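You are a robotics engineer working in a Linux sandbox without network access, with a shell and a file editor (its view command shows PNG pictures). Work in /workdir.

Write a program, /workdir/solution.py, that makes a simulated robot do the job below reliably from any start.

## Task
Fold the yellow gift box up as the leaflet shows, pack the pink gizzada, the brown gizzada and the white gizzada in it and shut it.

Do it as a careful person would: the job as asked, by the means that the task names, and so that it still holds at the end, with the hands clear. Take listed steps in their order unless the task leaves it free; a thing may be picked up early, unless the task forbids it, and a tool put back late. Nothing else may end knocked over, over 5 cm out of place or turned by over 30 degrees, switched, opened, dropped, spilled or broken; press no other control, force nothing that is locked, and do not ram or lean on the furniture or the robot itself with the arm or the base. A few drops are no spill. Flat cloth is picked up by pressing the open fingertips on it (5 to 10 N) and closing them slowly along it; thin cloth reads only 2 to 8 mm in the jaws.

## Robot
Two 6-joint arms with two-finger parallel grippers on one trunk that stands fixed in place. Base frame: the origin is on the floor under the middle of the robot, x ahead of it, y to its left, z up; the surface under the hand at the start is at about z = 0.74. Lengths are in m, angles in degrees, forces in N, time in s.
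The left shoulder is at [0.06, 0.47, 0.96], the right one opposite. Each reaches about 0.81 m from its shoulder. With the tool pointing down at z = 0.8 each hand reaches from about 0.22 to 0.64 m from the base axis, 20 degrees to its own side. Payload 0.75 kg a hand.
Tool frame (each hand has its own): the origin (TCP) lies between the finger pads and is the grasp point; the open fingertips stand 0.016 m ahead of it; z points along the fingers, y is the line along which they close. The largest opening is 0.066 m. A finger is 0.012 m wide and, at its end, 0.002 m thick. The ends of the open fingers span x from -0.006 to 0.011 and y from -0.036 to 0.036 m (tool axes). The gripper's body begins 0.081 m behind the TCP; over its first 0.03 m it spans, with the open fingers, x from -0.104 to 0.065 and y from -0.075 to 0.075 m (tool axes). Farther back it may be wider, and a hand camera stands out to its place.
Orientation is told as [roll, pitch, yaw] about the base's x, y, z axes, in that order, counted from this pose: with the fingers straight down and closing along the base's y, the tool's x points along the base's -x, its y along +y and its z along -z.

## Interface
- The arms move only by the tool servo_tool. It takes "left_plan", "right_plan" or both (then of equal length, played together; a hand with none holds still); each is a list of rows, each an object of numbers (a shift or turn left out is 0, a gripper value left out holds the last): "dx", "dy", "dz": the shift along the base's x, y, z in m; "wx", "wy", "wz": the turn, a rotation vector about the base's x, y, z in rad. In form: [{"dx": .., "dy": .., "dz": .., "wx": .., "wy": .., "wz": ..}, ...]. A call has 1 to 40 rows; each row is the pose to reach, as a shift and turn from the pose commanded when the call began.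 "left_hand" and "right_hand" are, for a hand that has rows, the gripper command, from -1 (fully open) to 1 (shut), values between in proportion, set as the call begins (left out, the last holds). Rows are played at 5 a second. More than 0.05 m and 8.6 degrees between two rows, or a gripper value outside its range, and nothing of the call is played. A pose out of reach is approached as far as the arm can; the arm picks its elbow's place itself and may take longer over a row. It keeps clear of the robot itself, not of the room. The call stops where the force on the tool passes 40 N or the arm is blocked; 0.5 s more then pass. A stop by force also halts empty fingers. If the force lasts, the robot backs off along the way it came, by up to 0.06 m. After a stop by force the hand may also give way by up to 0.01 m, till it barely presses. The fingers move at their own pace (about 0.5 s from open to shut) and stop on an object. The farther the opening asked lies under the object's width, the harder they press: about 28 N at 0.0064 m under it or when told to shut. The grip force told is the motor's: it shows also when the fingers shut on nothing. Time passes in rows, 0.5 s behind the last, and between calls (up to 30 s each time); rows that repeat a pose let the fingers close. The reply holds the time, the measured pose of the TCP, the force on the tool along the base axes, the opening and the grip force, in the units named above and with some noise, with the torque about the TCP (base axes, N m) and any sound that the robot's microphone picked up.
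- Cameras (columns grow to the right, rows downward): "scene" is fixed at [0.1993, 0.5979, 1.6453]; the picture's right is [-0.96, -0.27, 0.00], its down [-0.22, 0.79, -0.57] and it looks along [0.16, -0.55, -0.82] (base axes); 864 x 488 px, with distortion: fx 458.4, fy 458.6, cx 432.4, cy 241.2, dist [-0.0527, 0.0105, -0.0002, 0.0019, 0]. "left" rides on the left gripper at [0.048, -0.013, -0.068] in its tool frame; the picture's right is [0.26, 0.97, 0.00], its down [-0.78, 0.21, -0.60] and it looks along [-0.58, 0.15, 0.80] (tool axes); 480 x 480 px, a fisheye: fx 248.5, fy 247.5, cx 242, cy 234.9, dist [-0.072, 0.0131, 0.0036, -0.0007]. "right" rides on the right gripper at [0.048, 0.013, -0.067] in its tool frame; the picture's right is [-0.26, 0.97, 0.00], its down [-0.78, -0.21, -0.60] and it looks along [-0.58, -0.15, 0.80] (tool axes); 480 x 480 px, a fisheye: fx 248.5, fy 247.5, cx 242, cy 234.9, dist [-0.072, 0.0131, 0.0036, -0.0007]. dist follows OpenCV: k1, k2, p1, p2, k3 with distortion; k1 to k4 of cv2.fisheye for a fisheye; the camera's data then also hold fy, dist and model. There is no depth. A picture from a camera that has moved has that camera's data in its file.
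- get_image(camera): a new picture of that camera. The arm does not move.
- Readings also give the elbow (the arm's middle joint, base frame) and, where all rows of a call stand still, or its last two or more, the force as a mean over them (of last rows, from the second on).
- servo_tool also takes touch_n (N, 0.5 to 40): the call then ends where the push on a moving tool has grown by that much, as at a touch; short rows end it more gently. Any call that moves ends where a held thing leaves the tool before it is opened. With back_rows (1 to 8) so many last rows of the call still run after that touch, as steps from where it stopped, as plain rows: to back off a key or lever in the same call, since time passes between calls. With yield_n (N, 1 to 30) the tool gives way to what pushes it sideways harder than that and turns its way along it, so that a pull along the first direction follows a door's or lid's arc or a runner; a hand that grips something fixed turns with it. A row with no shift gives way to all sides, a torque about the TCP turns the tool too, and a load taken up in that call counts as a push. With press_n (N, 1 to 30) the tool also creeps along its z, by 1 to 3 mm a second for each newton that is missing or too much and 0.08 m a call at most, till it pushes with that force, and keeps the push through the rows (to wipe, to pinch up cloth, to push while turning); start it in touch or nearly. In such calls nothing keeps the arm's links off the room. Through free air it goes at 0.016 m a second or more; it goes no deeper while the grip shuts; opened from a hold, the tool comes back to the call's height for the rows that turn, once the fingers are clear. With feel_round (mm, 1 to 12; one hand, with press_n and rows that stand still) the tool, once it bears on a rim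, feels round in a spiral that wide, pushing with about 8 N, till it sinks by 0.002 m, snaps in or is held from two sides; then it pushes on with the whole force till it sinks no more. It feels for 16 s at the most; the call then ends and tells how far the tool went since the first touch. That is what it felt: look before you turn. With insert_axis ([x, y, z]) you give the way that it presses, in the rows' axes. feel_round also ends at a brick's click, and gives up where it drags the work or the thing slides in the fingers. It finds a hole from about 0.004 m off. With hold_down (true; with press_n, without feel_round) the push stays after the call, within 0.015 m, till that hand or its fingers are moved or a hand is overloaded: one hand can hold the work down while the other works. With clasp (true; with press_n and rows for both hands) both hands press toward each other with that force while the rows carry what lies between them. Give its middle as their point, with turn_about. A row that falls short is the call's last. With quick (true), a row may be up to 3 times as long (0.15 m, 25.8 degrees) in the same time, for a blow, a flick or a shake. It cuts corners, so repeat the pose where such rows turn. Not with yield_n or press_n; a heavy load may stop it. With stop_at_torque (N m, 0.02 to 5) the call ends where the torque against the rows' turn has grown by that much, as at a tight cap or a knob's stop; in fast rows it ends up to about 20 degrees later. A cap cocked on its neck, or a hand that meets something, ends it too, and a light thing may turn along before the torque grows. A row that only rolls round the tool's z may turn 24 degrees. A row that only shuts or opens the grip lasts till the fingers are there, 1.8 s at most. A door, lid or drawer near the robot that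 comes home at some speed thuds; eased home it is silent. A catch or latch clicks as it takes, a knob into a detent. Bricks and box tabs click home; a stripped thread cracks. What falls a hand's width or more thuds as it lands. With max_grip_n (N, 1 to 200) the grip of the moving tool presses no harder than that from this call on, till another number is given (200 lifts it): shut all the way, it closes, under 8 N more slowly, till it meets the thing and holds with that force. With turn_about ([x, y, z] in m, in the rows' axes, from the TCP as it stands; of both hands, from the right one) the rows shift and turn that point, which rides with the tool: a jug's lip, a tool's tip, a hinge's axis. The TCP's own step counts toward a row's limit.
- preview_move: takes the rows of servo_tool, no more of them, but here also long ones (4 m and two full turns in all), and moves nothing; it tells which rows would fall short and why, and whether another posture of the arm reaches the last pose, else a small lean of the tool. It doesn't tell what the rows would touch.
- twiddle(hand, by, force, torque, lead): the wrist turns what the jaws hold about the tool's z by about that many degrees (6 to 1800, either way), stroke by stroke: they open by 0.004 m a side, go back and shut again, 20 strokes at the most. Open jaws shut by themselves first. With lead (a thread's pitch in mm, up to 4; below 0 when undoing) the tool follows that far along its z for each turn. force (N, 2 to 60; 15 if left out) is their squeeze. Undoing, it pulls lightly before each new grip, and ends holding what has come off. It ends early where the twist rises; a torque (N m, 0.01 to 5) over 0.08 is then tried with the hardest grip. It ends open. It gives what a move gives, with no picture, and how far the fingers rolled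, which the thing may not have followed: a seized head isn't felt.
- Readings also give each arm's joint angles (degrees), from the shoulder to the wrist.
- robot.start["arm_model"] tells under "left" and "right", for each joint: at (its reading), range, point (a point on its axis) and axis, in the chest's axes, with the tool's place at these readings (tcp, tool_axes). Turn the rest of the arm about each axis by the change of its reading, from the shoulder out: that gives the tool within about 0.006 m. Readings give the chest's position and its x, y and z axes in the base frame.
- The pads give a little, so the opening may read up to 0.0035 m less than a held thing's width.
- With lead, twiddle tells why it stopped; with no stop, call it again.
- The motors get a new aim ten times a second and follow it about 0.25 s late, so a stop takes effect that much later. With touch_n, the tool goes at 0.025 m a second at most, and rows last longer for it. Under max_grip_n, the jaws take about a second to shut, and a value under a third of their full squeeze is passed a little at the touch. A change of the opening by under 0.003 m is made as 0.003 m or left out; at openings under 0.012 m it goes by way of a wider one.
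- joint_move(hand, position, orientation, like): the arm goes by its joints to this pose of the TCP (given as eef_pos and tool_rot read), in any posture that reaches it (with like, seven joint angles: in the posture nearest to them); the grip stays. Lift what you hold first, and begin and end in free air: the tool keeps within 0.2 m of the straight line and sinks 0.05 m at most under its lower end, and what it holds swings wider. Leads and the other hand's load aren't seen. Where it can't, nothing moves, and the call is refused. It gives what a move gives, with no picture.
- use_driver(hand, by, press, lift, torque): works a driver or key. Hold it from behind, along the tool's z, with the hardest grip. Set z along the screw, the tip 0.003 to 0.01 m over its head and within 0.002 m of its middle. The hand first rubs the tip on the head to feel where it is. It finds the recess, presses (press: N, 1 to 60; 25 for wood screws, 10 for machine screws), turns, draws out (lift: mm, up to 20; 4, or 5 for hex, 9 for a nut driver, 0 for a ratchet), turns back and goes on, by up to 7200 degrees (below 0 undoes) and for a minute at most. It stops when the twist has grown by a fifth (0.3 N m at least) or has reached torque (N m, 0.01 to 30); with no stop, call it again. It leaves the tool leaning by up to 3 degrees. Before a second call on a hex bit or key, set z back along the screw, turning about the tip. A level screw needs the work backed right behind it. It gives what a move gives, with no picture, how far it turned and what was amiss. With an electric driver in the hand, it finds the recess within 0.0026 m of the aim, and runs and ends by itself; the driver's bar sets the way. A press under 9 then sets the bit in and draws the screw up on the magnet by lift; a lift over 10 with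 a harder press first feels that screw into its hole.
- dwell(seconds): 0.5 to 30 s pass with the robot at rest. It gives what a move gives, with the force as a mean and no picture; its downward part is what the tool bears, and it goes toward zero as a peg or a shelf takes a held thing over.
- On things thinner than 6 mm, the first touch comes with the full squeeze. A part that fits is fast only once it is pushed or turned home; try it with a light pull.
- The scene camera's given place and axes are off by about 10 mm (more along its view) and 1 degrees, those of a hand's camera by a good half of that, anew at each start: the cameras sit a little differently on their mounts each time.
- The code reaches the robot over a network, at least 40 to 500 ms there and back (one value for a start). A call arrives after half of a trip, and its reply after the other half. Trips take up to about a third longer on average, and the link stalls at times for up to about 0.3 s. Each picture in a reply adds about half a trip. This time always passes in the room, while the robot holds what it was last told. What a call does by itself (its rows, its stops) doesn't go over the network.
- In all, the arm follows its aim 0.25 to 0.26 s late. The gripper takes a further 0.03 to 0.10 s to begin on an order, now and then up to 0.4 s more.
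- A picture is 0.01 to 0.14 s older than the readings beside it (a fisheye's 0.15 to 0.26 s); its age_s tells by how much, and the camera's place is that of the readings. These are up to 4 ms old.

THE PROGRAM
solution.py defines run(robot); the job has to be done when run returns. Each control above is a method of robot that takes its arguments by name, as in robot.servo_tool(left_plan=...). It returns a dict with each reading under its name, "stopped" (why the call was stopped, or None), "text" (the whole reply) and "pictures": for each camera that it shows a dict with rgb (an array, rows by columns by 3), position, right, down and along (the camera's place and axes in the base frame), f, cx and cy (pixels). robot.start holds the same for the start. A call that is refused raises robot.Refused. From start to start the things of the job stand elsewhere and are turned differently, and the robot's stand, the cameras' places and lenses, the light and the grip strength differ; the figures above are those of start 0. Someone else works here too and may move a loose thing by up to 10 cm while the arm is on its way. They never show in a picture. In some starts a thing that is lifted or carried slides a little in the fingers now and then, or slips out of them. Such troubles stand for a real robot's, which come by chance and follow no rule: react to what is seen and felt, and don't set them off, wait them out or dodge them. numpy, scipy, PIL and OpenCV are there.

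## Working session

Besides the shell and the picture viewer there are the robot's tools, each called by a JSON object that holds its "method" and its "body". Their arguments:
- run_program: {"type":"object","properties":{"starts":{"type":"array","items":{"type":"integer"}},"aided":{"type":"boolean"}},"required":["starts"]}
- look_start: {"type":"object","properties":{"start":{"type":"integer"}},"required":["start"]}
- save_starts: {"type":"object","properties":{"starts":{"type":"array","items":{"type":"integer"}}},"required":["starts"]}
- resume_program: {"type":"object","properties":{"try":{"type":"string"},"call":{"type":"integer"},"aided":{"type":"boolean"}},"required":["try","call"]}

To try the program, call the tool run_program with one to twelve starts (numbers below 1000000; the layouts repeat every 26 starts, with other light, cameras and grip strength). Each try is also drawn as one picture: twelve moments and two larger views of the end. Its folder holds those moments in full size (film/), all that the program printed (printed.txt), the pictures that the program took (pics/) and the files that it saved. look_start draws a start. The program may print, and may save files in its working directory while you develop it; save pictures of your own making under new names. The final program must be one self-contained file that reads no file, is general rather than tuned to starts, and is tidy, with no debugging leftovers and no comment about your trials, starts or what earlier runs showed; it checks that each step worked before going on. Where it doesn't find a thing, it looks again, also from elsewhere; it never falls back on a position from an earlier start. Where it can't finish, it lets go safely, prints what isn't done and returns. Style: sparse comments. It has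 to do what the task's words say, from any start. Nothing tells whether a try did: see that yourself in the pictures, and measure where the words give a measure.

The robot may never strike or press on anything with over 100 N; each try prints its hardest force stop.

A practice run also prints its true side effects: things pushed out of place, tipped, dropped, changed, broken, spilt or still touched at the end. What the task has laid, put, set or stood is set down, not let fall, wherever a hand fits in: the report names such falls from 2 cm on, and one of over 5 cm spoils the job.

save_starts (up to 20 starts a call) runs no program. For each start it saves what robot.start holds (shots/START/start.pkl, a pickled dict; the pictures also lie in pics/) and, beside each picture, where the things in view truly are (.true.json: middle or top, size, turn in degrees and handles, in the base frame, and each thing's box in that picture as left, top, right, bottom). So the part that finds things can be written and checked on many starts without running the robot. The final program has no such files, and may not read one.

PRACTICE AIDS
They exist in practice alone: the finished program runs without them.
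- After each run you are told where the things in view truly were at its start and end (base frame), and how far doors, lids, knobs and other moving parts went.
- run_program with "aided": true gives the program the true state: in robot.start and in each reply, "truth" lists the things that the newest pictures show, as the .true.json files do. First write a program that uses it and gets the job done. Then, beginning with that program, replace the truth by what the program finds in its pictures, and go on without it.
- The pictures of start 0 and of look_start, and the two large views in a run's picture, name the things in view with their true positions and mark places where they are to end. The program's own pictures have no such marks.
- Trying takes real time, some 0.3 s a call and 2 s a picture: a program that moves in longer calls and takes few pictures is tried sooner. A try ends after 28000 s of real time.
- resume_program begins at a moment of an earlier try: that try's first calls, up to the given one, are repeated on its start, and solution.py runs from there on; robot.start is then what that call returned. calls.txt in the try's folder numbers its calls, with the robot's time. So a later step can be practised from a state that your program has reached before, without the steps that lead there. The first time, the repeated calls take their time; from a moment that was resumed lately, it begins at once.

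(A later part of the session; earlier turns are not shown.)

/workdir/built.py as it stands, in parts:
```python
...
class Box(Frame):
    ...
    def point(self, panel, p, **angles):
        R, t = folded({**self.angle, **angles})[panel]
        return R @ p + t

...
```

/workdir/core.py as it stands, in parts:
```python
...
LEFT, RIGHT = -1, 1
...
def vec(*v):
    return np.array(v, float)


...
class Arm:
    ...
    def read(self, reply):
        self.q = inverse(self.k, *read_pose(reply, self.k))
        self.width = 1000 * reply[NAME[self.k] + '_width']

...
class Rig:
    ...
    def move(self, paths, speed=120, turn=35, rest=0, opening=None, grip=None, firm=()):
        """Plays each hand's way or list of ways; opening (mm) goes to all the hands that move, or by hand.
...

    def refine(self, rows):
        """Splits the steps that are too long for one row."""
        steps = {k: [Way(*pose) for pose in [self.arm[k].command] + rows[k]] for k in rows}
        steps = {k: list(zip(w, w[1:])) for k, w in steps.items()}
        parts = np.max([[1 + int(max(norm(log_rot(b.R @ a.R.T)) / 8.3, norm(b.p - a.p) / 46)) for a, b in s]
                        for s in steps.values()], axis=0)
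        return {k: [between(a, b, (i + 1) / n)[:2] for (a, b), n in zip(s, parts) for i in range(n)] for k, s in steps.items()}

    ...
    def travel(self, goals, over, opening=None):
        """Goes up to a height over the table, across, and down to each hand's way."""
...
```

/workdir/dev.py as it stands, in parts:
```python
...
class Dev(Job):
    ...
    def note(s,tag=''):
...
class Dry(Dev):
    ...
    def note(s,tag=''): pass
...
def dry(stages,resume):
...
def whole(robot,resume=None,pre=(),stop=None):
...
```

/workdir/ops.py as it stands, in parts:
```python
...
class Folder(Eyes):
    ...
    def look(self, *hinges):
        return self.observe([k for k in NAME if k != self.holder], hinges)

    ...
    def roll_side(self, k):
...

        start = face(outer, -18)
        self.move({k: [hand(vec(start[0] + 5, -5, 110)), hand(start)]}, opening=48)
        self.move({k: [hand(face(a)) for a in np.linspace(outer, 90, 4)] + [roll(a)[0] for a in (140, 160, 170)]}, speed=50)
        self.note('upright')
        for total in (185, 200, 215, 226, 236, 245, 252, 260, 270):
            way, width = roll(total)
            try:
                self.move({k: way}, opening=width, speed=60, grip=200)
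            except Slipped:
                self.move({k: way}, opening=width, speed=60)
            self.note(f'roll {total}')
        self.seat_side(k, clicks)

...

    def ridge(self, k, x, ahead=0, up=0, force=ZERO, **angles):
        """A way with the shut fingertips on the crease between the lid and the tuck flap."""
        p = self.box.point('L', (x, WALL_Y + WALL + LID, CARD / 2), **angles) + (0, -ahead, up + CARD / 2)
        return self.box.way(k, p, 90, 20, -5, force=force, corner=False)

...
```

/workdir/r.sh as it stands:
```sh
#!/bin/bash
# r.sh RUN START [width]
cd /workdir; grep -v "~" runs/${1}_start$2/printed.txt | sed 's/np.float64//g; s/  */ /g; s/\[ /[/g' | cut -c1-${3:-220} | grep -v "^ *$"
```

```bash
cd /workdir && ./r.sh 073 17 260 | awk '/== fold the tuck/{f=1} f' | head -120
```

```text
== fold the tuck flap call 467 t 920.1
470 steadied | l [-78 52 109] e[2 1 -1] w2 g25 | pink [-61.1 1.3 12. ] | white [0.9 2.3 12. ] | box d[-0.9 -3.6] -0.2 
472 on | r [30 53 191] e[0 0 0] w0 g20 | brown [61.9 5.3 12. ] | box d[-1.1 -3.5] -0.1 
473 tuck 8 | l [-78 52 109] e[2 1 -1] w2 g25 | r [30 48 192] e[0 1 0] w0 g19 | box d[-1.2 -3.6] -0.1 T=5
474 tuck 16 | r [30 41 191] e[0 1 0] w0 g20 | pink [-61.1 1.3 14. ] | brown [61.9 5.3 14. ] | white [0.9 2.3 14. ] | box d[-1.2 -3.5] -0.2 tilt 2 L=3 T=13
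475 tuck 30 | r [30 35 190] e[0 4 4] w0 g20 | pink [-61.1 3.3 12. ] | brown [61.9 5.3 12. ] | white [0.9 3.3 12. ] | box d[-1.6 -2.4] -0.7 
476 tuck 50 | r [31 27 188] e[1 7 10] w0 g20 | box d[-1.7 -2.4] -0.8 T=24
477 tuck 70 | r [30 18 180] e[0 4 16] w0 g20 | white [-0.1 3.3 12. ] | box d[-1.7 -2.3] -0.8 T=44
478 tuck 95 | r [29 11 143] e[-1 -2 -4] w0 g20 | pink [-62.1 4.3 12. ] | brown [60.8 9.3 12. ] | white [-0.1 5.3 12. ] | box d[-2.5 -0. ] 0.5 L=1 T=101
479 tuck 115 | r [29 14 133] e[-1 -2 -4] w0 g20 | brown [61.8 9.3 12. ] | white [-0.2 6.3 12. ] | box d[-2.2 0.4] 0.9 F=91 T=118
480 tuck 138 | r [33 28 125] e[3 3 -2] w0 g20 | pink [-61.1 4.3 12. ] | brown [62.7 13.3 12. ] | white [0.8 7.3 12. ] | box d[-1.1 1.9] 2.8 T=138
481 tuck 138 | box d[-1.1 2.1] 3.0 T=140
482 dwell | box d[-1.1 2.2] 3.1 F=89 T=141
485 free | l [-171 52 132] e[-1 1 -1] w30 g0 | r [31 13 187] e[1 0 0] w0 g20 | pink [-63.1 1.2 12. ] | brown [59.9 5.3 12. ] | white [-1.1 2.3 12. ] | box d[-3.2 -2.6] 0.5 T=83
 agreement 0.941
489 looked | l [-137 19 209] e[1 1 1] w66 g0 | r [141 21 208] e[-1 2 1] w66 g0 | box d[-1.1 -4.3] -0.2 
 seen [396.3 15.1 -90.3] L=0/-0 T=82/83 ro=84/89 rt=78/84 ri=99/95
== fold the left wing call 489 t 963.9
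491 pinned | r [-30 47 151] e[0 -1 1] w0 g20 | box d[-1.3 -4.2] -0.1 T=96
493 behind | l [-123 62 98] e[0 -1 0] w0 g19 | pink [-60.9 1.4 12. ] | box d[-1.3 -4.1] -0.1 
494 sweep | l [-123 64 98] e[-2 -1 0] w49 g0 | box d[-1.3 -4.1] -0.1 lw=33
495 sweep | l [-117 57 97] e[-3 3 0] w49 g0 | box d[-1.3 -4.1] -0.0 lw=53
496 sweep | l [-103 50 99] e[-1 1 1] w49 g0 | box d[-1.3 -4.2] -0.1 lw=86
497 sweep | l [-88 47 97] e[0 -2 0] w50 g1 | box d[-1.3 -4.1] -0.0 lw=113
498 sweep | l [-80 53 98] e[-2 1 1] w50 g1 | box d[-1.3 -4.1] -0.1 lw=133
499 pinched | l [-73 50 97] e[2 0 0] w5 g22 | box d[-1.2 -4. ] -0.0 lw=172
500 dwell | box d[-1.2 -4. ] -0.0 
501 open | l [-75 34 98] e[0 1 1] w66 g0 | box d[-1.3 -4. ] -0.0 lw=98
505 free | l [-182 -46 102] e[2 -1 0] w66 g0 | r [183 -45 101] e[-1 0 0] w0 g18 | box d[-1.3 -3.8] 0.0 
 agreement 0.942
509 looked | l [-142 18 207] e[-2 -1 -1] w66 g0 | r [140 22 206] e[1 1 -1] w66 g0 | box d[-1.8 -4. ] -0.1 T=83
 seen [396.4 14.5 -90.2] lw=96/98 ro=84/89 rt=78/84 ri=99/95
== fold the right wing call 509 t 1003.2
511 pinned | l [31 47 151] e[1 -1 1] w0 g20 | box d[-1.8 -4.1] -0.1 L=1 T=96
513 behind | r [124 63 97] e[1 0 0] w0 g20 | box d[-1.8 -4.1] -0.1 
514 sweep | r [124 64 98] e[2 0 0] w50 g0 | box d[-1.8 -4.1] -0.1 rw=28
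515 sweep | r [118 58 98] e[4 4 1] w50 g0 | box d[-1.8 -4.1] -0.1 rw=48
516 sweep | r [105 49 98] e[3 0 0] w50 g0 | box d[-1.8 -4.1] -0.1 rw=80
517 sweep | r [90 49 100] e[2 1 3] w51 g0 | box d[-1.8 -4.1] -0.1 rw=111
518 sweep | r [81 54 99] e[3 2 2] w51 g0 | box d[-1.8 -4. ] -0.1 rw=132
519 pinched | r [74 48 96] e[-1 -1 -1] w5 g16 | box d[-1.8 -4.1] -0.1 rw=172
520 dwell | box d[-1.8 -4.1] -0.1 
521 open | r [75 33 97] e[0 0 0] w66 g0 | box d[-1.8 -4.1] -0.1 rw=98
525 free | l [-184 -46 103] e[0 -1 1] w0 g20 | r [184 -46 103] e[-1 -1 1] w66 g0 | box d[-1.7 -4. ] -0.1 
 agreement 0.945
529 looked | l [-139 19 206] e[1 -1 -2] w66 g0 | r [138 20 207] e[-1 -1 0] w66 g0 | box d[-2.1 -3.9] -0.1 T=83
 seen [396.3 14.1 -90.2] rw=89/98 ro=85/89 rt=78/84 ri=99/95
== shut the lid call 529 t 1042.4
532 on | l [-53 47 151] e[2 -3 1] w0 g18 | r [184 -47 101] e[0 -2 0] w66 g0 | box d[-2.1 -4. ] -0.0 T=95
533 lid 46 | l [-54 -20 124] e[1 0 4] w0 g17 | box d[-2.2 -4. ] -0.1 L=41 T=84
535 pressed | r [0 4 97] e[-1 -2 2] w0 g20 | box d[-2.3 -3.9] -0.1 L=46
536 handed | l [-99 -43 152] e[1 1 1] w0 g17 | box d[-2.2 -3.9] -0.1 
538 before | l [-2 -52 104] e[-2 -1 -1] w0 g18 | box d[-2.2 -3.9] -0.1 L=49
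539 lid 48 | l [-1 -41 94] e[-1 2 1] w0 g18 | brown [61.1 3.9 12. ] | box d[-2. -3.9] -0.0 L=52 T=95
540 lid 50 | l [2 -36 88] e[2 1 3] w0 g18 | r [2 4 90] e[1 -1 -3] w0 g19 | pink [-60.9 6.5 12. ] | brown [63.1 10.9 12. ] | white [1.1 6.7 12. ] | box d[-0.7 2.8] 0.8 L=55 T=97
541 lid 55 | l [0 -36 80] e[0 3 3] w0 g18 | r [1 5 89] e[0 4 0] w0 g20 | pink [-61.9 9.5 12. ] | brown [62.1 12.9 12. ] | white [1.1 9.7 12. ] | box d[-1. 6.4] 0.4 L=58
542 lid 60 | l [-1 -40 69] e[-1 2 -2] w0 g17 | r [2 3 87] e[1 4 3] w0 g19 | brown [63.1 12.9 12. ] | box d[-1. 6.4] 0.4 L=60 T=99
543 lid 65 | l [-4 -41 66] e[-4 2 -1] w0 g18 | r [2 0 83] e[1 4 3] w0 g20 | box d[-1. 6.4] 0.4 L=64 T=98
544 lid 70 | l [-4 -42 63] e[-4 3 -1] w0 g18 | r [1 -1 83] e[0 6 7] w0 g19 | pink [-61.9 8.5 12. ] | brown [62.1 12.9 12. ] | box d[-1.3 6. ] 0.3 
545 lid 73 | l [-3 -44 57] e[-3 1 -2] w0 g19 | r [1 -1 83] e[0 7 10] w0 g19 | box d[-1.2 5.8] 0.3 
546 alone | l [-59 -65 103] e[1 0 0] w0 g18 | box d[-1.4 5.9] 0.3 T=95
548 lid 80 | l [-184 -44 101] e[0 1 0] w0 g18 | r [0 -15 62] e[-1 -6 -3] w0 g20 | pink [-62.9 -1.5 12. ] | brown [61.1 6.9 12. ] | white [-0.9 0.7 12. ] | box d[-2.9 -2.8] 2.7 F=91 L=83 T=66
549 lid 86 | r [1 -16 60] e[0 -6 1] w0 g19 | box d[-2.8 -2.8] 2.7 L=85 T=59
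550 lid 91 | r [0 -16 59] e[-1 -5 5] w0 g19 | box d[-2.8 -2.8] 2.7 T=54
551 lid 91 | brown [60.1 6.9 12. ] | box d[-2.9 -2.8] 2.7 T=48
552 press | pink [-62.9 -2.5 12. ] | box d[-2.9 -2.9] 2.7 L=86 T=40
553 lifted | r [0 -12 74] e[-1 -2 -1] w0 g20 | pink [-63.9 -1.5 12. ] | white [-1.9 0.7 12. ] | box d[-3.9 -2.6] 2.7 L=72 T=63
554 free | r [1 -12 133] e[0 -1 -2] w0 g19 | pink [-63.9 -3.5 12. ] | brown [60.1 4.9 12. ] | white [-0.9 -1.3 12. ] | box d[-3.7 -4.8] 2.6 L=52
 agreement 0.962
558 looked | l [-137 25 207] e[0 -1 0] w66 g0 | r [141 15 207] e[-1 0 0] w66 g0 | box d[-1.8 -4.2] 0.1 
 seen [395.8 16.1 -87.7] L=52/52 T=64/63 lo=86/90 rw=89/97 ro=85/89 rt=78/84 ri=99/95
== shut the lid call 558 t 1104.8
561 pressed | l [-183 -44 100] e[2 1 -2] w66 g0 | r [0 -1 88] e[-1 -3 -5] w0 g18 | box d[-1.9 -4.1] 0.1 L=57
561 handed | box d[-1.9 -4.1] 0.1 
563 before | l [-1 -56 101] e[-1 -1 0] w0 g18 | box d[-1.9 -4.2] 0.1 L=58
564 lid 48 | l [-1 -44 92] e[-1 2 2] w0 g18 | pink [-61.8 2.7 12. ] | brown [63.4 5.6 12. ] | white [2.2 2.1 12. ] | box d[-0.8 -1.2] 0.1 L=60 T=76
565 lid 50 | l [-2 -35 83] e[-2 5 1] w0 g19 | r [1 -1 86] e[0 -3 -6] w0 g18 | pink [-61.3 16.7 12. ] | brown [63.8 15.6 12. ] | white [1.7 14.1 12. ] | box d[-0.8 10.4] -1.8 L=65 T=78
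566 lid 55 | l [-1 -37 74] e[-1 5 0] w0 g18 | r [1 -2 91] e[0 0 4] w0 g19 | pink [-61.2 17.7 12. ] | brown [64.8 16.6 12. ] | white [2.8 16.1 12. ] | box d[-0.3 12. ] -1.6 L=67
567 lid 60 | l [1 -42 71] e[1 2 3] w0 g18 | r [1 -2 88] e[0 3 5] w0 g19 | box d[-0.3 12.2] -1.6 L=66
568 lid 65 | l [0 -43 64] e[0 3 0] w0 g19 | r [1 -5 82] e[0 2 4] w0 g18 | box d[-0.2 12.2] -1.6 L=69
569 lid 70 | l [-1 -43 63] e[-1 4 2] w0 g18 | r [1 -8 74] e[0 1 1] w0 g19 | pink [-60.2 17.6 12. ] | white [2.7 15.1 12. ] | box d[-0. 11.5] -1.5 L=75
570 lid 73 | l [-2 -46 54] e[-2 1 -1] w0 g19 | r [2 -11 68] e[1 -1 -3] w0 g19 | pink [-60.3 15.6 12. ] | brown [65.8 15.5 12. ] | white [3.7 14. 12. ] | box d[0.7 9.7] -1.5 L=80
571 alone | l [-58 -67 100] e[2 0 1] w0 g18 | box d[0.7 9.7] -1.5 
573 lid 80 | l [-184 -45 102] e[0 0 1] w0 g19 | r [2 -13 61] e[1 -1 -2] w0 g19 | box d[0.6 9.5] -1.4 L=84 T=60 rw=96
574 lid 86 | r [2 -13 60] e[0 0 3] w0 g19 | box d[0.5 9.5] -1.4 T=53
575 lid 91 | r [2 -13 59] e[0 0 8] w0 g19 | box d[0.5 9.5] -1.4 L=86 T=48
576 lid 91 | brown [65.7 14.5 12. ] | box d[0.5 9.5] -1.4 T=44
577 press | white [3.6 13. 12. ] | box d[0.4 9.4] -1.4 T=33
578 lifted | r [1 -12 74] e[0 1 1] w0 g18 | pink [-60.4 14.6 12. ] | box d[0.5 8.9] -1.4 L=75 T=56
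579 free | r [1 -15 128] e[0 -3 -4] w0 g19 | pink [-60.4 13.6 12. ] | brown [65.7 12.5 12. ] | white [3.6 11. 12. ] | box d[0.5 7. ] -1.4 L=53
 agreement 0.965
583 looked | l [-142 7 208] e[0 -4 1] w66 g0 | r [139 7 205] e[1 1 -3] w66 g0 | box d[-1.7 -4.1] -0.0 
 seen [406.9 14.2 -89.1] L=52/53 T=57/56 lo=86/90 rw=89/96 ro=85/89 rt=78/84 ri=99/95
== shut the lid call 583 t 1154.0
586 pressed | l [-185 -47 100] e[-1 -2 -1] w66 g0 | r [2 -3 87] e[1 -6 -6] w0 g18 | box d[-1.8 -4.1] 0.0 L=58
586 handed | box d[-1.8 -4.1] 0.0 
588 before | l [1 -52 102] e[1 2 1] w0 g18 | box d[-1.8 -4.1] -0.0 
589 lid 48 | l [-2 -41 91] e[-2 5 1] w0 g18 | pink [-63.6 11.1 12. ] | brown [63.3 9.1 12. ] | white [0.3 9.1 12. ] | box d[-2.8 4.5] -2.3 L=63 T=65
590 lid 50 | l [-3 -35 85] e[-3 5 2] w0 g19 | r [-2 1 91] e[-3 -1 0] w0 g18 | pink [-63.5 20.1 12. ] | brown [63.4 15.1 12. ] | white [0.5 16.1 12. ] | box d[-2.7 11.8] -3.3 L=66 T=67
591 lid 55 | l [-3 -40 73] e[-3 3 -1] w0 g18 | r [0 -2 89] e[-1 0 2] w0 g18 | brown [63.5 16.1 12. ] | box d[-2.9 12.6] -3.4 L=70
592 lid 60 | l [-1 -43 67] e[-1 1 -1] w0 g18 | r [2 -3 84] e[1 1 1] w0 g17 | box d[-2.8 12.6] -3.3 T=69
593 lid 65 | l [0 -43 66] e[0 2 2] w0 g19 | r [2 -3 79] e[1 3 1] w0 g18 | pink [-63.5 21.1 12. ] | box d[-2.7 12.9] -3.5 
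594 lid 70 | l [-1 -43 61] e[-1 3 1] w0 g18 | r [3 -6 74] e[2 2 0] w0 g18 | pink [-62.5 20.1 12. ] | brown [64.4 15.1 12. ] | white [1.5 16.1 12. ] | box d[-1.9 11.6] -3.4 L=75
595 lid 73 | l [-1 -46 55] e[-1 2 0] w0 g18 | r [3 -8 72] e[2 2 1] w0 g18 | pink [-62.5 19.1 12. ] | brown [64.4 14.1 12. ] | white [1.4 15.1 12. ] | box d[-1.8 10.9] -3.3 L=76
596 alone | l [-56 -66 100] e[4 2 0] w0 g18 | box d[-1.8 10.9] -3.3 
598 lid 80 | l [-185 -44 101] e[-1 1 0] w0 g18 | r [2 -16 61] e[1 -4 -3] w0 g18 | pink [-62.6 15.1 12. ] | brown [64.3 8.1 12. ] | white [2.4 10.1 12. ] | box d[-1.8 5.5] -4.6 L=85 T=54 rw=95
599 lid 86 | r [2 -16 60] e[1 -4 2] w0 g17 | box d[-1.8 5.5] -4.6 T=50
600 lid 91 | r [2 -16 59] e[1 -4 7] w0 g18 | box d[-1.8 5.5] -4.6 T=46
601 lid 91 | box d[-1.8 5.5] -4.6 L=86 T=41
602 press | box d[-1.9 5.3] -4.6 T=33
603 lifted | r [1 -13 73] e[0 -1 0] w0 g18 | white [1.4 10.1 12. ] | box d[-2.4 5.4] -4.6 L=75 T=55
604 free | r [1 -13 133] e[0 -1 0] w0 g18 | pink [-62.6 13.1 12. ] | brown [64.2 2.1 12. ] | white [1.3 5.1 12. ] | box d[-2.5 1.3] -6.0 L=53
 agreement 0.965
608 looked | l [-140 2 207] e[0 -1 -1] w66 g0 | r [140 28 209] e[1 2 2] w66 g0 | box d[-1.9 -4.7] -0.2 
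 seen [412.7 14.6 -94.8] L=52/53 T=56/55 lo=86/90 rw=89/95 ro=85/89 rt=78/84
== shut the lid call 608 t 1202.7
611 pressed | l [-182 -45 101] e[2 0 -1] w66 g0 | r [2 -2 87] e[1 -5 -6] w0 g19 | pink [-63.7 0.9 12. ] | box d[-1.8 -4.8] -0.1 L=58
611 handed | box d[-1.8 -4.8] -0.1 
613 before | l [0 -55 100] e[0 -1 -1] w0 g18 | box d[-1.8 -4.8] -0.1 
614 lid 48 | l [1 -45 91] e[1 1 2] w0 g18 | pink [-63.2 7. 12. ] | brown [64.2 6.7 12. ] | white [1.2 4.4 12. ] | box d[-2. 0.1] -1.3 L=61 T=70
```

```bash
cd /workdir && ./r.sh 073 23 230 | awk '/== shut the lid call 523/{f=1} /== shut the lid call 588/{f=0} f' | sed 's/| \(pink\|brown\|white\) \[[^]]*\] //g' | head -40; echo; ./r.sh 073 21 230 | awk '/== shut the lid/{f=1} f' | sed 's/| \(pink\|brown\|white\) \[[^]]*\] //g' | head -24
```

```text
== shut the lid call 523 t 994.0
526 on | l [-54 46 150] e[1 -2 0] w0 g26 | r [185 -45 100] e[1 0 -2] w66 g0 | box d[-3.2 -0.8] 0.5 L=2 T=92
527 lid 46 | l [-53 -21 121] e[2 0 1] w0 g26 | box d[-3.2 -0.6] 0.4 L=43 T=80
529 pressed | r [0 4 96] e[-1 -1 2] w0 g26 | box d[-3.2 -0.8] 0.4 L=47
530 handed | l [-98 -45 149] e[2 1 -1] w0 g26 | box d[-3.2 -0.8] 0.4 
532 before | l [-1 -52 104] e[-1 0 0] w0 g26 | box d[-3.1 -0.8] 0.4 L=50
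533 lid 48 | l [0 -43 94] e[0 1 1] w0 g25 | box d[-2.8 -1.1] 0.2 L=52 T=93
534 lid 50 | l [2 -38 86] e[2 0 1] w0 g26 | r [1 4 90] e[0 0 -3] w0 g26 | box d[-1.9 5.7] 0.9 L=56 T=98
535 lid 55 | l [0 -37 78] e[0 3 1] w0 g26 | r [2 3 91] e[1 2 3] w0 g26 | box d[-2. 6.9] 0.8 T=104
536 lid 60 | l [0 -40 72] e[0 2 1] w0 g26 | r [2 1 89] e[1 3 4] w0 g25 | box d[-2. 7.] 0.8 L=58
537 lid 65 | l [-4 -42 66] e[-4 2 0] w0 g26 | r [2 0 87] e[0 5 7] w0 g25 | box d[-2. 6.9] 0.8 L=60 T=102
538 lid 70 | l [-6 -43 59] e[-6 2 -4] w0 g25 | r [0 -3 83] e[-1 4 8] w0 g26 | box d[-2.4 7. ] 0.7 L=64
539 lid 73 | l [-3 -44 58] e[-3 2 0] w0 g26 | r [0 -3 82] e[-1 6 10] w0 g26 | box d[-3. 7.] 0.7 T=101
540 alone | l [-59 -66 101] e[1 0 -1] w0 g26 | box d[-3. 7.] 0.7 F=88 T=99
542 lid 80 | l [-184 -45 102] e[0 0 0] w0 g25 | r [0 -2 82] e[-1 8 17] w0 g26 | box d[-3.2 6.9] 0.7 
543 lid 86 | r [-1 -2 82] e[-2 8 23] w0 g25 | box d[-3.1 7. ] 0.7 F=87 T=97
544 lid 91 | r [-1 -2 82] e[-2 9 28] w0 g26 | box d[-3.1 7. ] 0.7 L=66 T=96
 !! stopped in row 3 (right hand): the force on the tool passed its limit at 40 N (the readings are from after the stop); the commanded pose is now the measured one []
 q right [44. 52. 65. 44. 61. -97.]
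While trying to shut the lid: a move was cut short (stopped in row 3 (right hand): the force on the tool passed its limit at 40 N (the readings are from after the stop); the commanded pose is now the measured one).
 agreement 0.948
559 looked | l [-154 31 211] e[0 1 0] w66 g0 | r [125 35 212] e[-1 1 3] w66 g0 | box d[-2.8 -1.7] 0.5 L=38 T=79
 seen [385.5 3.9 -90.5] L=38/38 T=80/79 lw=90/97 lo=86/90 lt=76/80 rw=88/97 ro=85/90
== shut the lid call 559 t 1059.5
562 on | l [-55 -19 123] e[0 -4 -5] w0 g26 | r [182 -44 104] e[-2 1 3] w66 g0 | box d[-2.8 -0.6] -0.0 F=89 L=42
563 lid 46 | l [-56 -26 115] e[-1 -1 -2] w0 g25 | box d[-2.9 -0.1] -0.1 L=49
565 pressed | r [1 1 92] e[0 -1 -1] w0 g24 | box d[-2.8 -0.1] -0.1 L=53
566 handed | l [-99 -49 146] e[1 1 -1] w0 g26 | box d[-2.8 -0.3] -0.1 
568 before | l [-1 -55 101] e[-1 1 0] w0 g26 | box d[-2.8 -0.3] -0.1 L=55
569 lid 48 | l [0 -44 91] e[0 2 1] w0 g26 | box d[-1.9 0.5] 0.0 T=87
570 lid 50 | l [1 -39 83] e[1 2 2] w0 g26 | r [2 -1 89] e[1 -2 -2] w0 g24 | box d[-1.3 7.3] -0.5 L=59 T=92
571 lid 55 | l [-2 -38 74] e[-2 4 0] w0 g26 | r [1 -1 86] e[0 1 -1] w0 g25 | box d[-2.4 12.7] -0.8 L=63 T=89
572 lid 60 | l [-2 -41 68] e[-2 3 1] w0 g26 | r [1 -3 82] e[0 2 -1] w0 g24 | box d[-2.2 12.3] -0.9 L=67 T=84
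573 lid 65 | l [0 -42 66] e[0 3 2] w0 g26 | r [2 -7 76] e[1 0 -2] w0 g25 | box d[-0.9 10.5] -1.0 L=72 T=80
574 lid 70 | l [0 -43 63] e[0 4 4] w0 g26 | r [1 -9 75] e[0 1 2] w0 g24 | box d[-0.5 10.3] -1.1 
575 lid 73 | l [-3 -46 53] e[-3 1 -2] w0 g26 | r [0 -11 72] e[-1 -1 2] w0 g24 | box d[-0.9 10.3] -1.1 L=76
576 alone | l [-59 -68 98] e[1 0 -1] w0 g26 | box d[-0.9 10.3] -1.1 
578 lid 80 | l [-184 -45 100] e[0 0 -1] w0 g25 | r [0 -15 62] e[-1 -3 -1] w0 g24 | box d[-0.2 8.3] -1.0 F=91 L=84 T=63
579 lid 86 | r [0 -15 60] e[-1 -3 4] w0 g24 | box d[-0.2 8. ] -0.9 L=85 T=57
580 lid 91 | r [0 -15 59] e[-1 -3 8] w0 g25 | box d[-0.2 8. ] -0.9 T=51

== shut the lid call 503 t 1029.7
506 on | l [-55 43 151] e[0 -4 1] w0 g25 | r [184 -46 100] e[-1 -1 -2] w66 g0 | box d[-1.1 1. ] 0.4 L=3 T=92
507 lid 46 | l [-55 -18 125] e[0 0 4] w0 g25 | box d[-1.4 1.1] 0.3 L=40 T=84
509 pressed | r [-1 5 97] e[-2 -2 1] w0 g26 | box d[-1.3 1. ] 0.3 L=44 T=82
510 handed | l [-99 -45 152] e[1 -2 1] w0 g25 | box d[-1.1 1.1] 0.3 
512 before | l [0 -49 109] e[0 0 2] w0 g24 | box d[-1.1 1. ] 0.3 L=46
513 lid 48 | l [1 -42 95] e[1 0 1] w0 g24 | box d[-0.8 0.7] 0.2 L=49 T=96
514 lid 50 | l [2 -36 90] e[2 0 4] w0 g24 | r [1 4 93] e[0 -2 -1] w0 g26 | box d[0. 5.] 0.2 L=50 T=104
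515 lid 55 | l [-2 -36 78] e[-2 3 0] w0 g25 | r [1 6 93] e[0 3 4] w0 g25 | box d[-0.2 6. ] 0.2 T=113
516 lid 60 | l [-2 -37 71] e[-2 3 -1] w0 g24 | r [1 2 89] e[0 3 4] w0 g26 | box d[-0. 6.] 0.0 L=54
517 lid 65 | l [-3 -41 67] e[-3 2 -1] w0 g24 | r [1 -1 83] e[0 2 2] w0 g26 | box d[0. 6.] 0.0 L=61 T=110
518 lid 70 | l [-3 -41 66] e[-3 2 1] w0 g24 | r [1 -3 80] e[0 2 4] w0 g25 | box d[-0. 6.] -0.1 L=64
519 lid 73 | l [-1 -46 59] e[-1 -1 -1] w0 g24 | r [2 -7 68] e[1 0 -5] w0 g26 | box d[0.7 6.7] -0.2 L=76 T=101
520 alone | l [-59 -65 104] e[1 0 0] w0 g25 | box d[0.8 5.7] -0.2 L=77
522 lid 80 | l [-184 -44 102] e[0 1 1] w0 g25 | r [2 -16 59] e[1 -7 -7] w0 g26 | box d[0.9 -0. ] -0.2 F=89 L=84 T=95
523 lid 86 | r [2 -20 52] e[0 -11 -8] w0 g26 | box d[0.3 -4.5] -0.5 L=91 T=88
524 lid 91 | r [1 -20 52] e[0 -11 -3] w0 g26 | box d[0.3 -4.5] -0.5 
525 lid 91 | box d[0.3 -4.6] -0.4 
526 press | box d[0.1 -4.7] -0.4 
527 lifted | r [-3 -14 76] e[-4 -4 0] w0 g26 | box d[-0.3 -4.3] -0.4 
528 free | r [1 -9 136] e[0 1 0] w0 g26 | box d[-0.4 -4.3] -0.3 
 agreement 0.967
532 looked | l [-141 25 208] e[0 -1 1] w66 g0 | r [140 26 207] e[1 1 -1] w66 g0 | box d[-1.1 0.9] 0.4 
 seen [392.4 12.1 -89.7] L=86/91 T=82/nan lw=111/98 rw=91/97 ro=83/89 rt=79/83
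```

```bash
cd /workdir && ./r.sh 073 12 230 | awk '/== raise the left side call/{f=1} /== roll the right side in call 431/{f=0} f' | sed 's/| \(pink\|brown\|white\) \[[^]]*\] //g' | head -110
```

```text
== raise the left side call 311 t 583.6
313 hoisted | l [-203 -1 22] e[-2 -1 -1] w66 g0 | r [37 -54 37] e[0 -1 -2] w2 g33 | box d[-2.5 0.7] -0.3 tilt 11 F=76
314 under | l [-174 0 12] e[1 0 0] w66 g1 | box d[-1.5 0.5] -0.5 tilt 11 
315 lowered | l [-167 -1 22] e[6 -1 2] w66 g0 | r [39 -51 16] e[2 0 -2] w2 g33 | box d[-0.4 3.7] -0.3 F=90 li=5 lo=10 lt=6
316 lift 22 | l [-158 -2 44] e[7 -2 1] w66 g0 | box d[-0.4 3.7] -0.3 li=7 lo=21 lt=8
317 lift 45 | l [-137 -5 74] e[2 -2 -1] w66 g0 | box d[-0.5 3.8] -0.3 lo=41
318 lift 90 | l [-70 -6 100] e[2 -1 1] w66 g0 | box d[-0.6 3.8] -0.3 li=6 lo=88 lt=7
319 over | l [-48 -5 88] e[0 0 2] w66 g0 | box d[-0.6 3.8] -0.3 li=13 lo=91 lt=34
320 free | l [-160 0 111] e[-1 1 1] w66 g0 | box d[-0.6 3.8] -0.3 li=1 lo=46 lt=14
 agreement 0.951
323 looked | l [-143 17 208] e[0 -1 1] w66 g0 | box d[-4. 3.6] 0.3 
 seen [393.8 -13.5 -90.9] lfe=102/95 lo=50/nan lt=9/nan li=-3/nan rfe=92/95 rbe=91/99
== roll the left side in call 323 t 607.5
325 upright | l [-92 -8 48] e[-1 -3 -5] w48 g0 | box d[-4.2 3.7] 0.2 li=12 lo=91 lt=73
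326 roll 185 | l [-92 -6 38] e[-5 -1 -6] w40 g1 | box d[-4.1 3.7] 0.2 li=10 lt=92
327 roll 200 | l [-91 -6 33] e[-2 -1 -4] w40 g0 | box d[-4.1 3.6] 0.2 li=15 lt=99
328 roll 215 | l [-90 -6 30] e[0 -1 -2] w40 g0 | box d[-4.2 3.7] 0.2 li=24
329 roll 226 | l [-92 -6 27] e[2 -1 0] w40 g0 | box d[-4.2 3.7] 0.2 lbe=98 li=32
330 roll 236 | l [-94 -6 23] e[2 -1 0] w40 g0 | box d[-4.2 3.8] 0.2 li=41
331 roll 245 | l [-97 -6 20] e[2 -1 1] w35 g0 | box d[-4.2 3.7] 0.2 lbe=95 li=50
332 roll 252 | l [-100 -7 17] e[3 -2 0] w32 g0 | box d[-4.2 3.8] 0.2 li=56
333 roll 260 | l [-100 -7 18] e[5 -2 2] w29 g9 | box d[-4.2 3.7] 0.2 li=62 lt=95
 !! stopped in row 1 (left hand): the held thing left the tool; the commanded pose is now the measured one []
335 roll 270 | l [-105 -5 19] e[4 0 4] w20 g5 | r [36 -50 16] e[0 0 0] w2 g33 | box d[-3.8 4.5] -0.1 lbe=94 lfe=94 li=98 lt=72
336 squeeze | l [-106 -5 17] e[4 0 3] w18 g6 | box d[-4.4 4.5] -0.1 li=102 lt=70
337 level | l [-106 -6 16] e[-1 -1 -1] w9 g8 | box d[-4.5 4.4] -0.0 lbe=90 lfe=90 li=110
 !! None ['heard: click']
338 down | l [-106 -6 14] e[-1 -1 -2] w9 g8 | box d[-4.4 4.1] 0.1 li=101 lt=80
342 free | l [-184 -45 99] e[0 0 -3] w44 g0 | box d[-4.2 4.7] 0.1 li=99 lo=90
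 agreement 0.957
346 looked | l [-141 17 214] e[0 2 2] w66 g0 | box d[-3.4 4. ] 0.3 
 seen [394.5 -12.7 -91.1] lo=87/89 lt=80/79 li=99/99 rbe=91/99
== raise the right side call 346 t 645.4
353 clamped | l [-36 -49 20] e[1 3 2] w2 g27 | r [186 -45 99] e[1 0 -2] w36 g0 | box d[-3. 5.3] -0.0 tilt 1 
354 placed | l [-35 -49 20] e[1 2 1] w2 g27 | box d[-3. 4.6] -0.1 
 agreement 0.949
358 looked | r [141 18 211] e[0 1 1] w66 g0 | box d[-3.9 2.6] 0.2 
 seen [397.1 -10.9 -90.3] rfe=92/95
360 hoisted | l [-36 -53 39] e[1 0 0] w2 g27 | r [200 -2 22] e[-1 -2 -1] w66 g0 | box d[-3.9 2.8] 0.1 tilt 4 
361 under | r [173 -1 13] e[-2 -1 1] w66 g1 | box d[-5. 2.8] 0.3 tilt 3 ro=-2
362 lowered | l [-38 -50 20] e[-1 2 1] w2 g27 | r [168 -1 22] e[-5 -1 1] w66 g1 | box d[-6. 4.4] 0.1 ri=5 ro=9 rt=6
363 lift 22 | r [160 -2 43] e[-5 -1 -1] w66 g0 | box d[-5.9 4.4] 0.1 ri=8 ro=19 rt=9
364 lift 45 | r [137 -5 74] e[-2 -2 -2] w66 g1 | box d[-5.9 4.4] 0.1 ro=40
365 lift 90 | r [72 -6 101] e[0 -1 1] w66 g0 | box d[-5.9 4.5] 0.1 ri=6 ro=87 rt=7
366 over | r [49 -5 88] e[1 0 2] w66 g0 | box d[-5.9 4.5] 0.1 ri=13 ro=91 rt=33
367 free | r [159 0 110] e[0 0 0] w66 g0 | box d[-5.9 4.4] 0.1 ri=1 ro=46 rt=13
 agreement 0.942
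370 looked | r [141 20 209] e[0 1 1] w66 g0 | box d[-3.8 2.6] 0.2 
 seen [399.1 -8.9 -90.3] rfe=92/95 ro=50/nan rt=9/nan ri=-3/nan
== roll the right side in call 370 t 686.3
372 upright | r [91 -6 50] e[-1 -1 -2] w48 g0 | box d[-3.6 2.8] 0.2 ri=12 ro=91 rt=69
373 roll 185 | r [91 -6 39] e[5 -1 -5] w40 g0 | box d[-3.7 2.8] 0.2 rt=90
374 roll 200 | r [91 -7 34] e[2 -2 -3] w40 g0 | box d[-3.6 2.8] 0.2 ri=14 rt=99
375 roll 215 | r [91 -7 30] e[0 -2 -1] w40 g0 | box d[-3.6 2.8] 0.2 ri=24
376 roll 226 | r [92 -7 26] e[-1 -2 0] w40 g0 | box d[-3.6 2.8] 0.2 rbe=97 ri=33
377 roll 236 | r [94 -7 23] e[-2 -2 0] w40 g1 | box d[-3.6 2.9] 0.2 ri=41
378 roll 245 | r [96 -7 20] e[-3 -2 1] w36 g0 | box d[-3.6 2.9] 0.2 rbe=95 ri=49
379 roll 252 | r [99 -6 17] e[-3 -1 -1] w32 g1 | box d[-3.6 2.9] 0.2 ri=57
380 roll 260 | r [101 -6 17] e[-5 -1 1] w28 g6 | box d[-3.3 2.7] 0.0 rbe=94 ri=65 rt=94
 !! stopped in row 1 (right hand): the held thing left the tool; the commanded pose is now the measured one []
 !! stopped in row 1 (right hand): the held thing left the tool; the commanded pose is now the measured one []
While trying to roll the right side in: a move was cut short (stopped in row 1 (right hand): the held thing left the tool; the commanded pose is now the measured one).
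 agreement 0.953
396 looked | l [-130 23 213] e[1 1 3] w66 g0 | r [152 26 211] e[1 1 1] w66 g0 | box d[-3.5 2.8] 0.1 rbe=90 ri=55 ro=52 rt=57
 seen [395.3 0.7 -90.5] ro=51/52 rt=88/57 ri=1/55
== roll the right side in call 396 t 728.1
399 clamped | l [-37 -51 18] e[0 1 -1] w2 g33 | box d[-3.3 3. ] 0.3 rfe=90
400 placed | l [-38 -53 17] e[-2 -1 -1] w2 g33 | box d[-4.8 1.4] 0.0 
 agreement 0.95
403 looked | r [140 21 207] e[0 0 0] w66 g0 | box d[-3.8 2.5] 0.1 
 seen [393.8 -9.4 -90.1] 
405 upright | r [90 -5 59] e[-1 0 6] w48 g1 | box d[-3.8 2.6] 0.3 rbe=97 rfe=96 ri=49 rt=72
406 roll 185 | r [88 1 57] e[2 6 13] w41 g2 | box d[-5.9 5.6] 1.4 rbe=104 rfe=104 ri=48 ro=54
407 roll 200 | r [87 1 54] e[-2 6 17] w41 g2 | box d[-5.9 5.6] 1.4 rbe=109 rfe=110
408 roll 215 | r [86 1 50] e[-4 6 19] w41 g2 | box d[-5.9 5.7] 1.5 rbe=111 rfe=111
409 roll 226 | r [86 1 48] e[-7 6 21] w41 g3 | box d[-5.9 5.7] 1.5 
410 roll 236 | r [86 1 46] e[-10 6 23] w41 g3 | box d[-5.9 5.7] 1.5 L=-2
411 roll 245 | r [89 1 45] e[-11 6 26] w37 g4 | box d[-5.9 5.7] 1.5 rbe=108 rfe=108
412 roll 252 | r [91 1 46] e[-11 6 28] w33 g4 | box d[-5.9 5.7] 1.5 
413 roll 260 | r [93 2 46] e[-12 7 30] w29 g6 | box d[-5.9 5.7] 1.5 rbe=106 rfe=106 ri=46 rt=74
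414 roll 270 | r [95 2 46] e[-14 7 32] w25 g13 | box d[-5.9 5.7] 1.5 L=-0 ri=42 rt=78
415 squeeze | r [96 2 46] e[-13 7 31] w25 g10 | box d[-5.9 5.9] 1.5 rbe=101 rfe=101 ro=52
416 level | r [96 2 49] e[-9 7 32] w25 g10 | box d[-5.9 5.9] 1.5 ri=34 rt=85
 !! stopped in row 4 (right hand): the force on the tool passed its limit at 41 N (the readings are from after the stop); the commanded pose is now the measured one []
 q right [51. 39. 90. -9. 47. -123.]
While trying to roll the right side in: a move was cut short (stopped in row 4 (right hand): the force on the tool passed its limit at 41 N (the readings are from after the stop); the commanded pose is now the measured one).
 agreement 0.95
431 looked | l [-137 17 212] e[1 2 1] w66 g0 | r [147 14 211] e[1 2 2] w66 g0 | box d[-3.1 3. ] 0.1 rbe=97 ri=53 ro=45 rt=57
 seen [399.2 -5.1 -89. ] rbe=91/97 ro=43/45 rt=91/57 ri=4/53
```

```bash
cd /workdir && python3 - <<'E'
def sub(f,a,b):
    s=open(f).read(); assert s.count(a)==1,(f,a,s.count(a)); open(f,'w').write(s.replace(a,b))
sub('ops.py',"""            try:
                self.move({k: way}, opening=width, speed=60, grip=200)
            except Slipped:
                self.move({k: way}, opening=width, speed=60)
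""","""            self.insist({k: way}, opening=width, speed=60, grip=200)
""")
sub('core.py',"    def refine(self, rows):","""    def insist(self, paths, **options):
        \"\"\"A move in which card may well come and go between the fingers.\"\"\"
        for _ in range(5):
            with suppress(Slipped):
                return self.move(paths, **options)

    def refine(self, rows):""")
sub('ops.py',"    def ridge(self, k,","""    def crease_tuck(self, k, gap=0):
        \"\"\"Pinches the tuck flap against the lid, so that it springs back less.\"\"\"
        def way(down, width, behind=4):
            p = self.box.point('L', (10, WALL_Y + WALL + LID - down, width / 2 - behind))
            return self.box.way(k, p, 0, 0, 25, corner=False)
        self.travel({k: way(-25, 30)}, 200, opening=30)
        self.move({k: [way(0, 30), way(27, 30)._replace(force=vec(0, 0, -6))]}, speed=35, rest=1)
        self.note('down')
        self.insist({k: way(27, gap + 6, 0)}, opening=gap, grip=20, rest=10)
        self.note('pinched')
        self.insist({k: way(27, 66, 8)}, opening=66, grip=200, rest=2)
        self.note('open')
        self.move({k: way(-30, 66, 8)})
        self.box.angle['T'] = 95
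        self.note('free')

    def ridge(self, k,""")
E
cat > solution.py <<'E'
import sys; sys.path.insert(0,'/workdir')
from dev import *
def run(robot):
    whole(robot,resume=('073_start17',489),pre=['j.crease_tuck(RIGHT),j.look("T")'])
E
cat > t15.py <<'E'
from dev import *
dry(['j.crease_tuck(RIGHT),j.look("T")'],('073_start17',489))
E
python3 t15.py
```

```text
== dry j.crease_tuck(RIGHT),j.look("T") 495
```

{"method": "resume_program", "body": {"try": "073_start17", "call": 489, "aided": true}}

```text
start 17: the program ran to its end; ended at 1372 s after 203 calls; force stops 0; side effects: none; picture: runs/074_start17/film.png
truly, at the start (base frame, m): yellow gift box middle [0.44, -0.002, 0.741], turned 152.0 degrees; pink gizzada middle [0.33, 0.27, 0.749], turned -132.0 degrees; yellow gift box inside top [0.438, -0.005, 0.743], turned 152.0 degrees; brown gizzada middle [0.517, 0.205, 0.749], turned 45.0 degrees; white gizzada middle [0.56, -0.279, 0.749], turned -135.0 degrees; yellow gift box right front ear middle [0.363, 0.123, 0.741], turned to -0.0 degrees (shut 90.0, open 0.0); yellow gift box right inner wall middle [0.275, 0.085, 0.741], turned to 0.0 degrees (shut 90.0, open 0.0); yellow gift box lid middle [0.37, -0.134, 0.741], turned to -0.0 degrees (shut 90.0, open 0.0); yellow gift box right wall top middle [0.299, 0.073, 0.741], turned to 0.0 degrees (shut 90.0, open 0.0); yellow gift box tuck flap middle [0.337, -0.196, 0.741], turned to 0.0 degrees (shut 90.0, open 0.0); yellow gift box right outer wall middle [0.323, 0.06, 0.741], turned to -0.0 degrees (shut 90.0, open 0.0); yellow gift box right lid wing middle [0.269, -0.081, 0.741], turned to 0.0 degrees (shut 90.0, open 0.0); yellow gift box back wall middle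 [0.405, -0.069, 0.741], turned to -0.0 degrees (shut 90.0, open 0.0); yellow gift box right back ear middle [0.293, -0.008, 0.741], turned to 0.0 degrees (shut 90.0, open 0.0); yellow gift box left lid wing middle [0.471, -0.188, 0.741], turned to 0.0 degrees (shut 90.0, open 0.0); yellow gift box front wall middle [0.475, 0.065, 0.741], turned to 0.0 degrees (shut 90.0, open 0.0)
truly, at the end (base frame, m): yellow gift box middle [0.459, 0.012, 0.741], turned -100.0 degrees; pink gizzada middle [0.483, 0.071, 0.752], turned 153.0 degrees; yellow gift box left lid wing middle [0.473, 0.106, 0.803], turned to 97.6 degrees (shut 90.0, open 0.0); yellow gift box right lid wing middle [0.441, -0.083, 0.803], turned to 91.5 degrees (shut 90.0, open 0.0); yellow gift box left wall top middle [0.476, 0.116, 0.79], turned to 79.9 degrees (shut 90.0, open 0.0); yellow gift box right wall top middle [0.442, -0.091, 0.79], turned to 83.9 degrees (shut 90.0, open 0.0); yellow gift box tuck flap middle [0.407, 0.021, 0.838], turned to 49.4 degrees (shut 90.0, open 0.0); yellow gift box left inner wall middle [0.476, 0.112, 0.767], turned to 99.2 degrees (shut 90.0, open 0.0); yellow gift box left outer wall middle [0.477, 0.119, 0.766], turned to 89.5 degrees (shut 90.0, open 0.0); yellow gift box right outer wall middle [0.441, -0.095, 0.766], turned to 89.4 degrees (shut 90.0, open 0.0); yellow gift box lid middle [0.468, 0.011, 0.817], turned to 56.0 degrees (shut 90.0, open 0.0); yellow gift box front wall middle [0.409, 0.021, 0.765], turned to 90.7 degrees (shut 90.0, open 0.0); yellow gift box back wall middle [0.509, 0.004, 0.766], turned to 91.2 degrees (shut 90.0, open 0.0); gift box leaflet middle [0.793, 0.08, 0.873], turned -87.0 degrees
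truly, parts that move: yellow gift box right front ear turns from 90 (shut) to 0 (open) degrees: -0 at the start, -75.5 to 172 on the way, 89.4 at the end; yellow gift box right inner wall turns from 90 (shut) to 0 (open) degrees: 0 at the start, 0 to 105 on the way, 95.2 at the end; yellow gift box lid turns from 90 (shut) to 0 (open) degrees: -0 at the start, -12 to 91.4 on the way, 56 at the end; yellow gift box right wall top turns from 90 (shut) to 0 (open) degrees: 0 at the start, 0 to 99.2 on the way, 83.9 at the end; yellow gift box tuck flap turns from 90 (shut) to 0 (open) degrees: 0 at the start, -1.2 to 172 on the way, 49.4 at the end; yellow gift box right outer wall turns from 90 (shut) to 0 (open) degrees: -0 at the start, -1.7 to 90.8 on the way, 89.4 at the end; yellow gift box right lid wing turns from 90 (shut) to 0 (open) degrees: 0 at the start, -12.1 to 172 on the way, 91.5 at the end; yellow gift box back wall turns from 90 (shut) to 0 (open) degrees: -0 at the start, -0 to 158.5 on the way, 91.2 at the end
```

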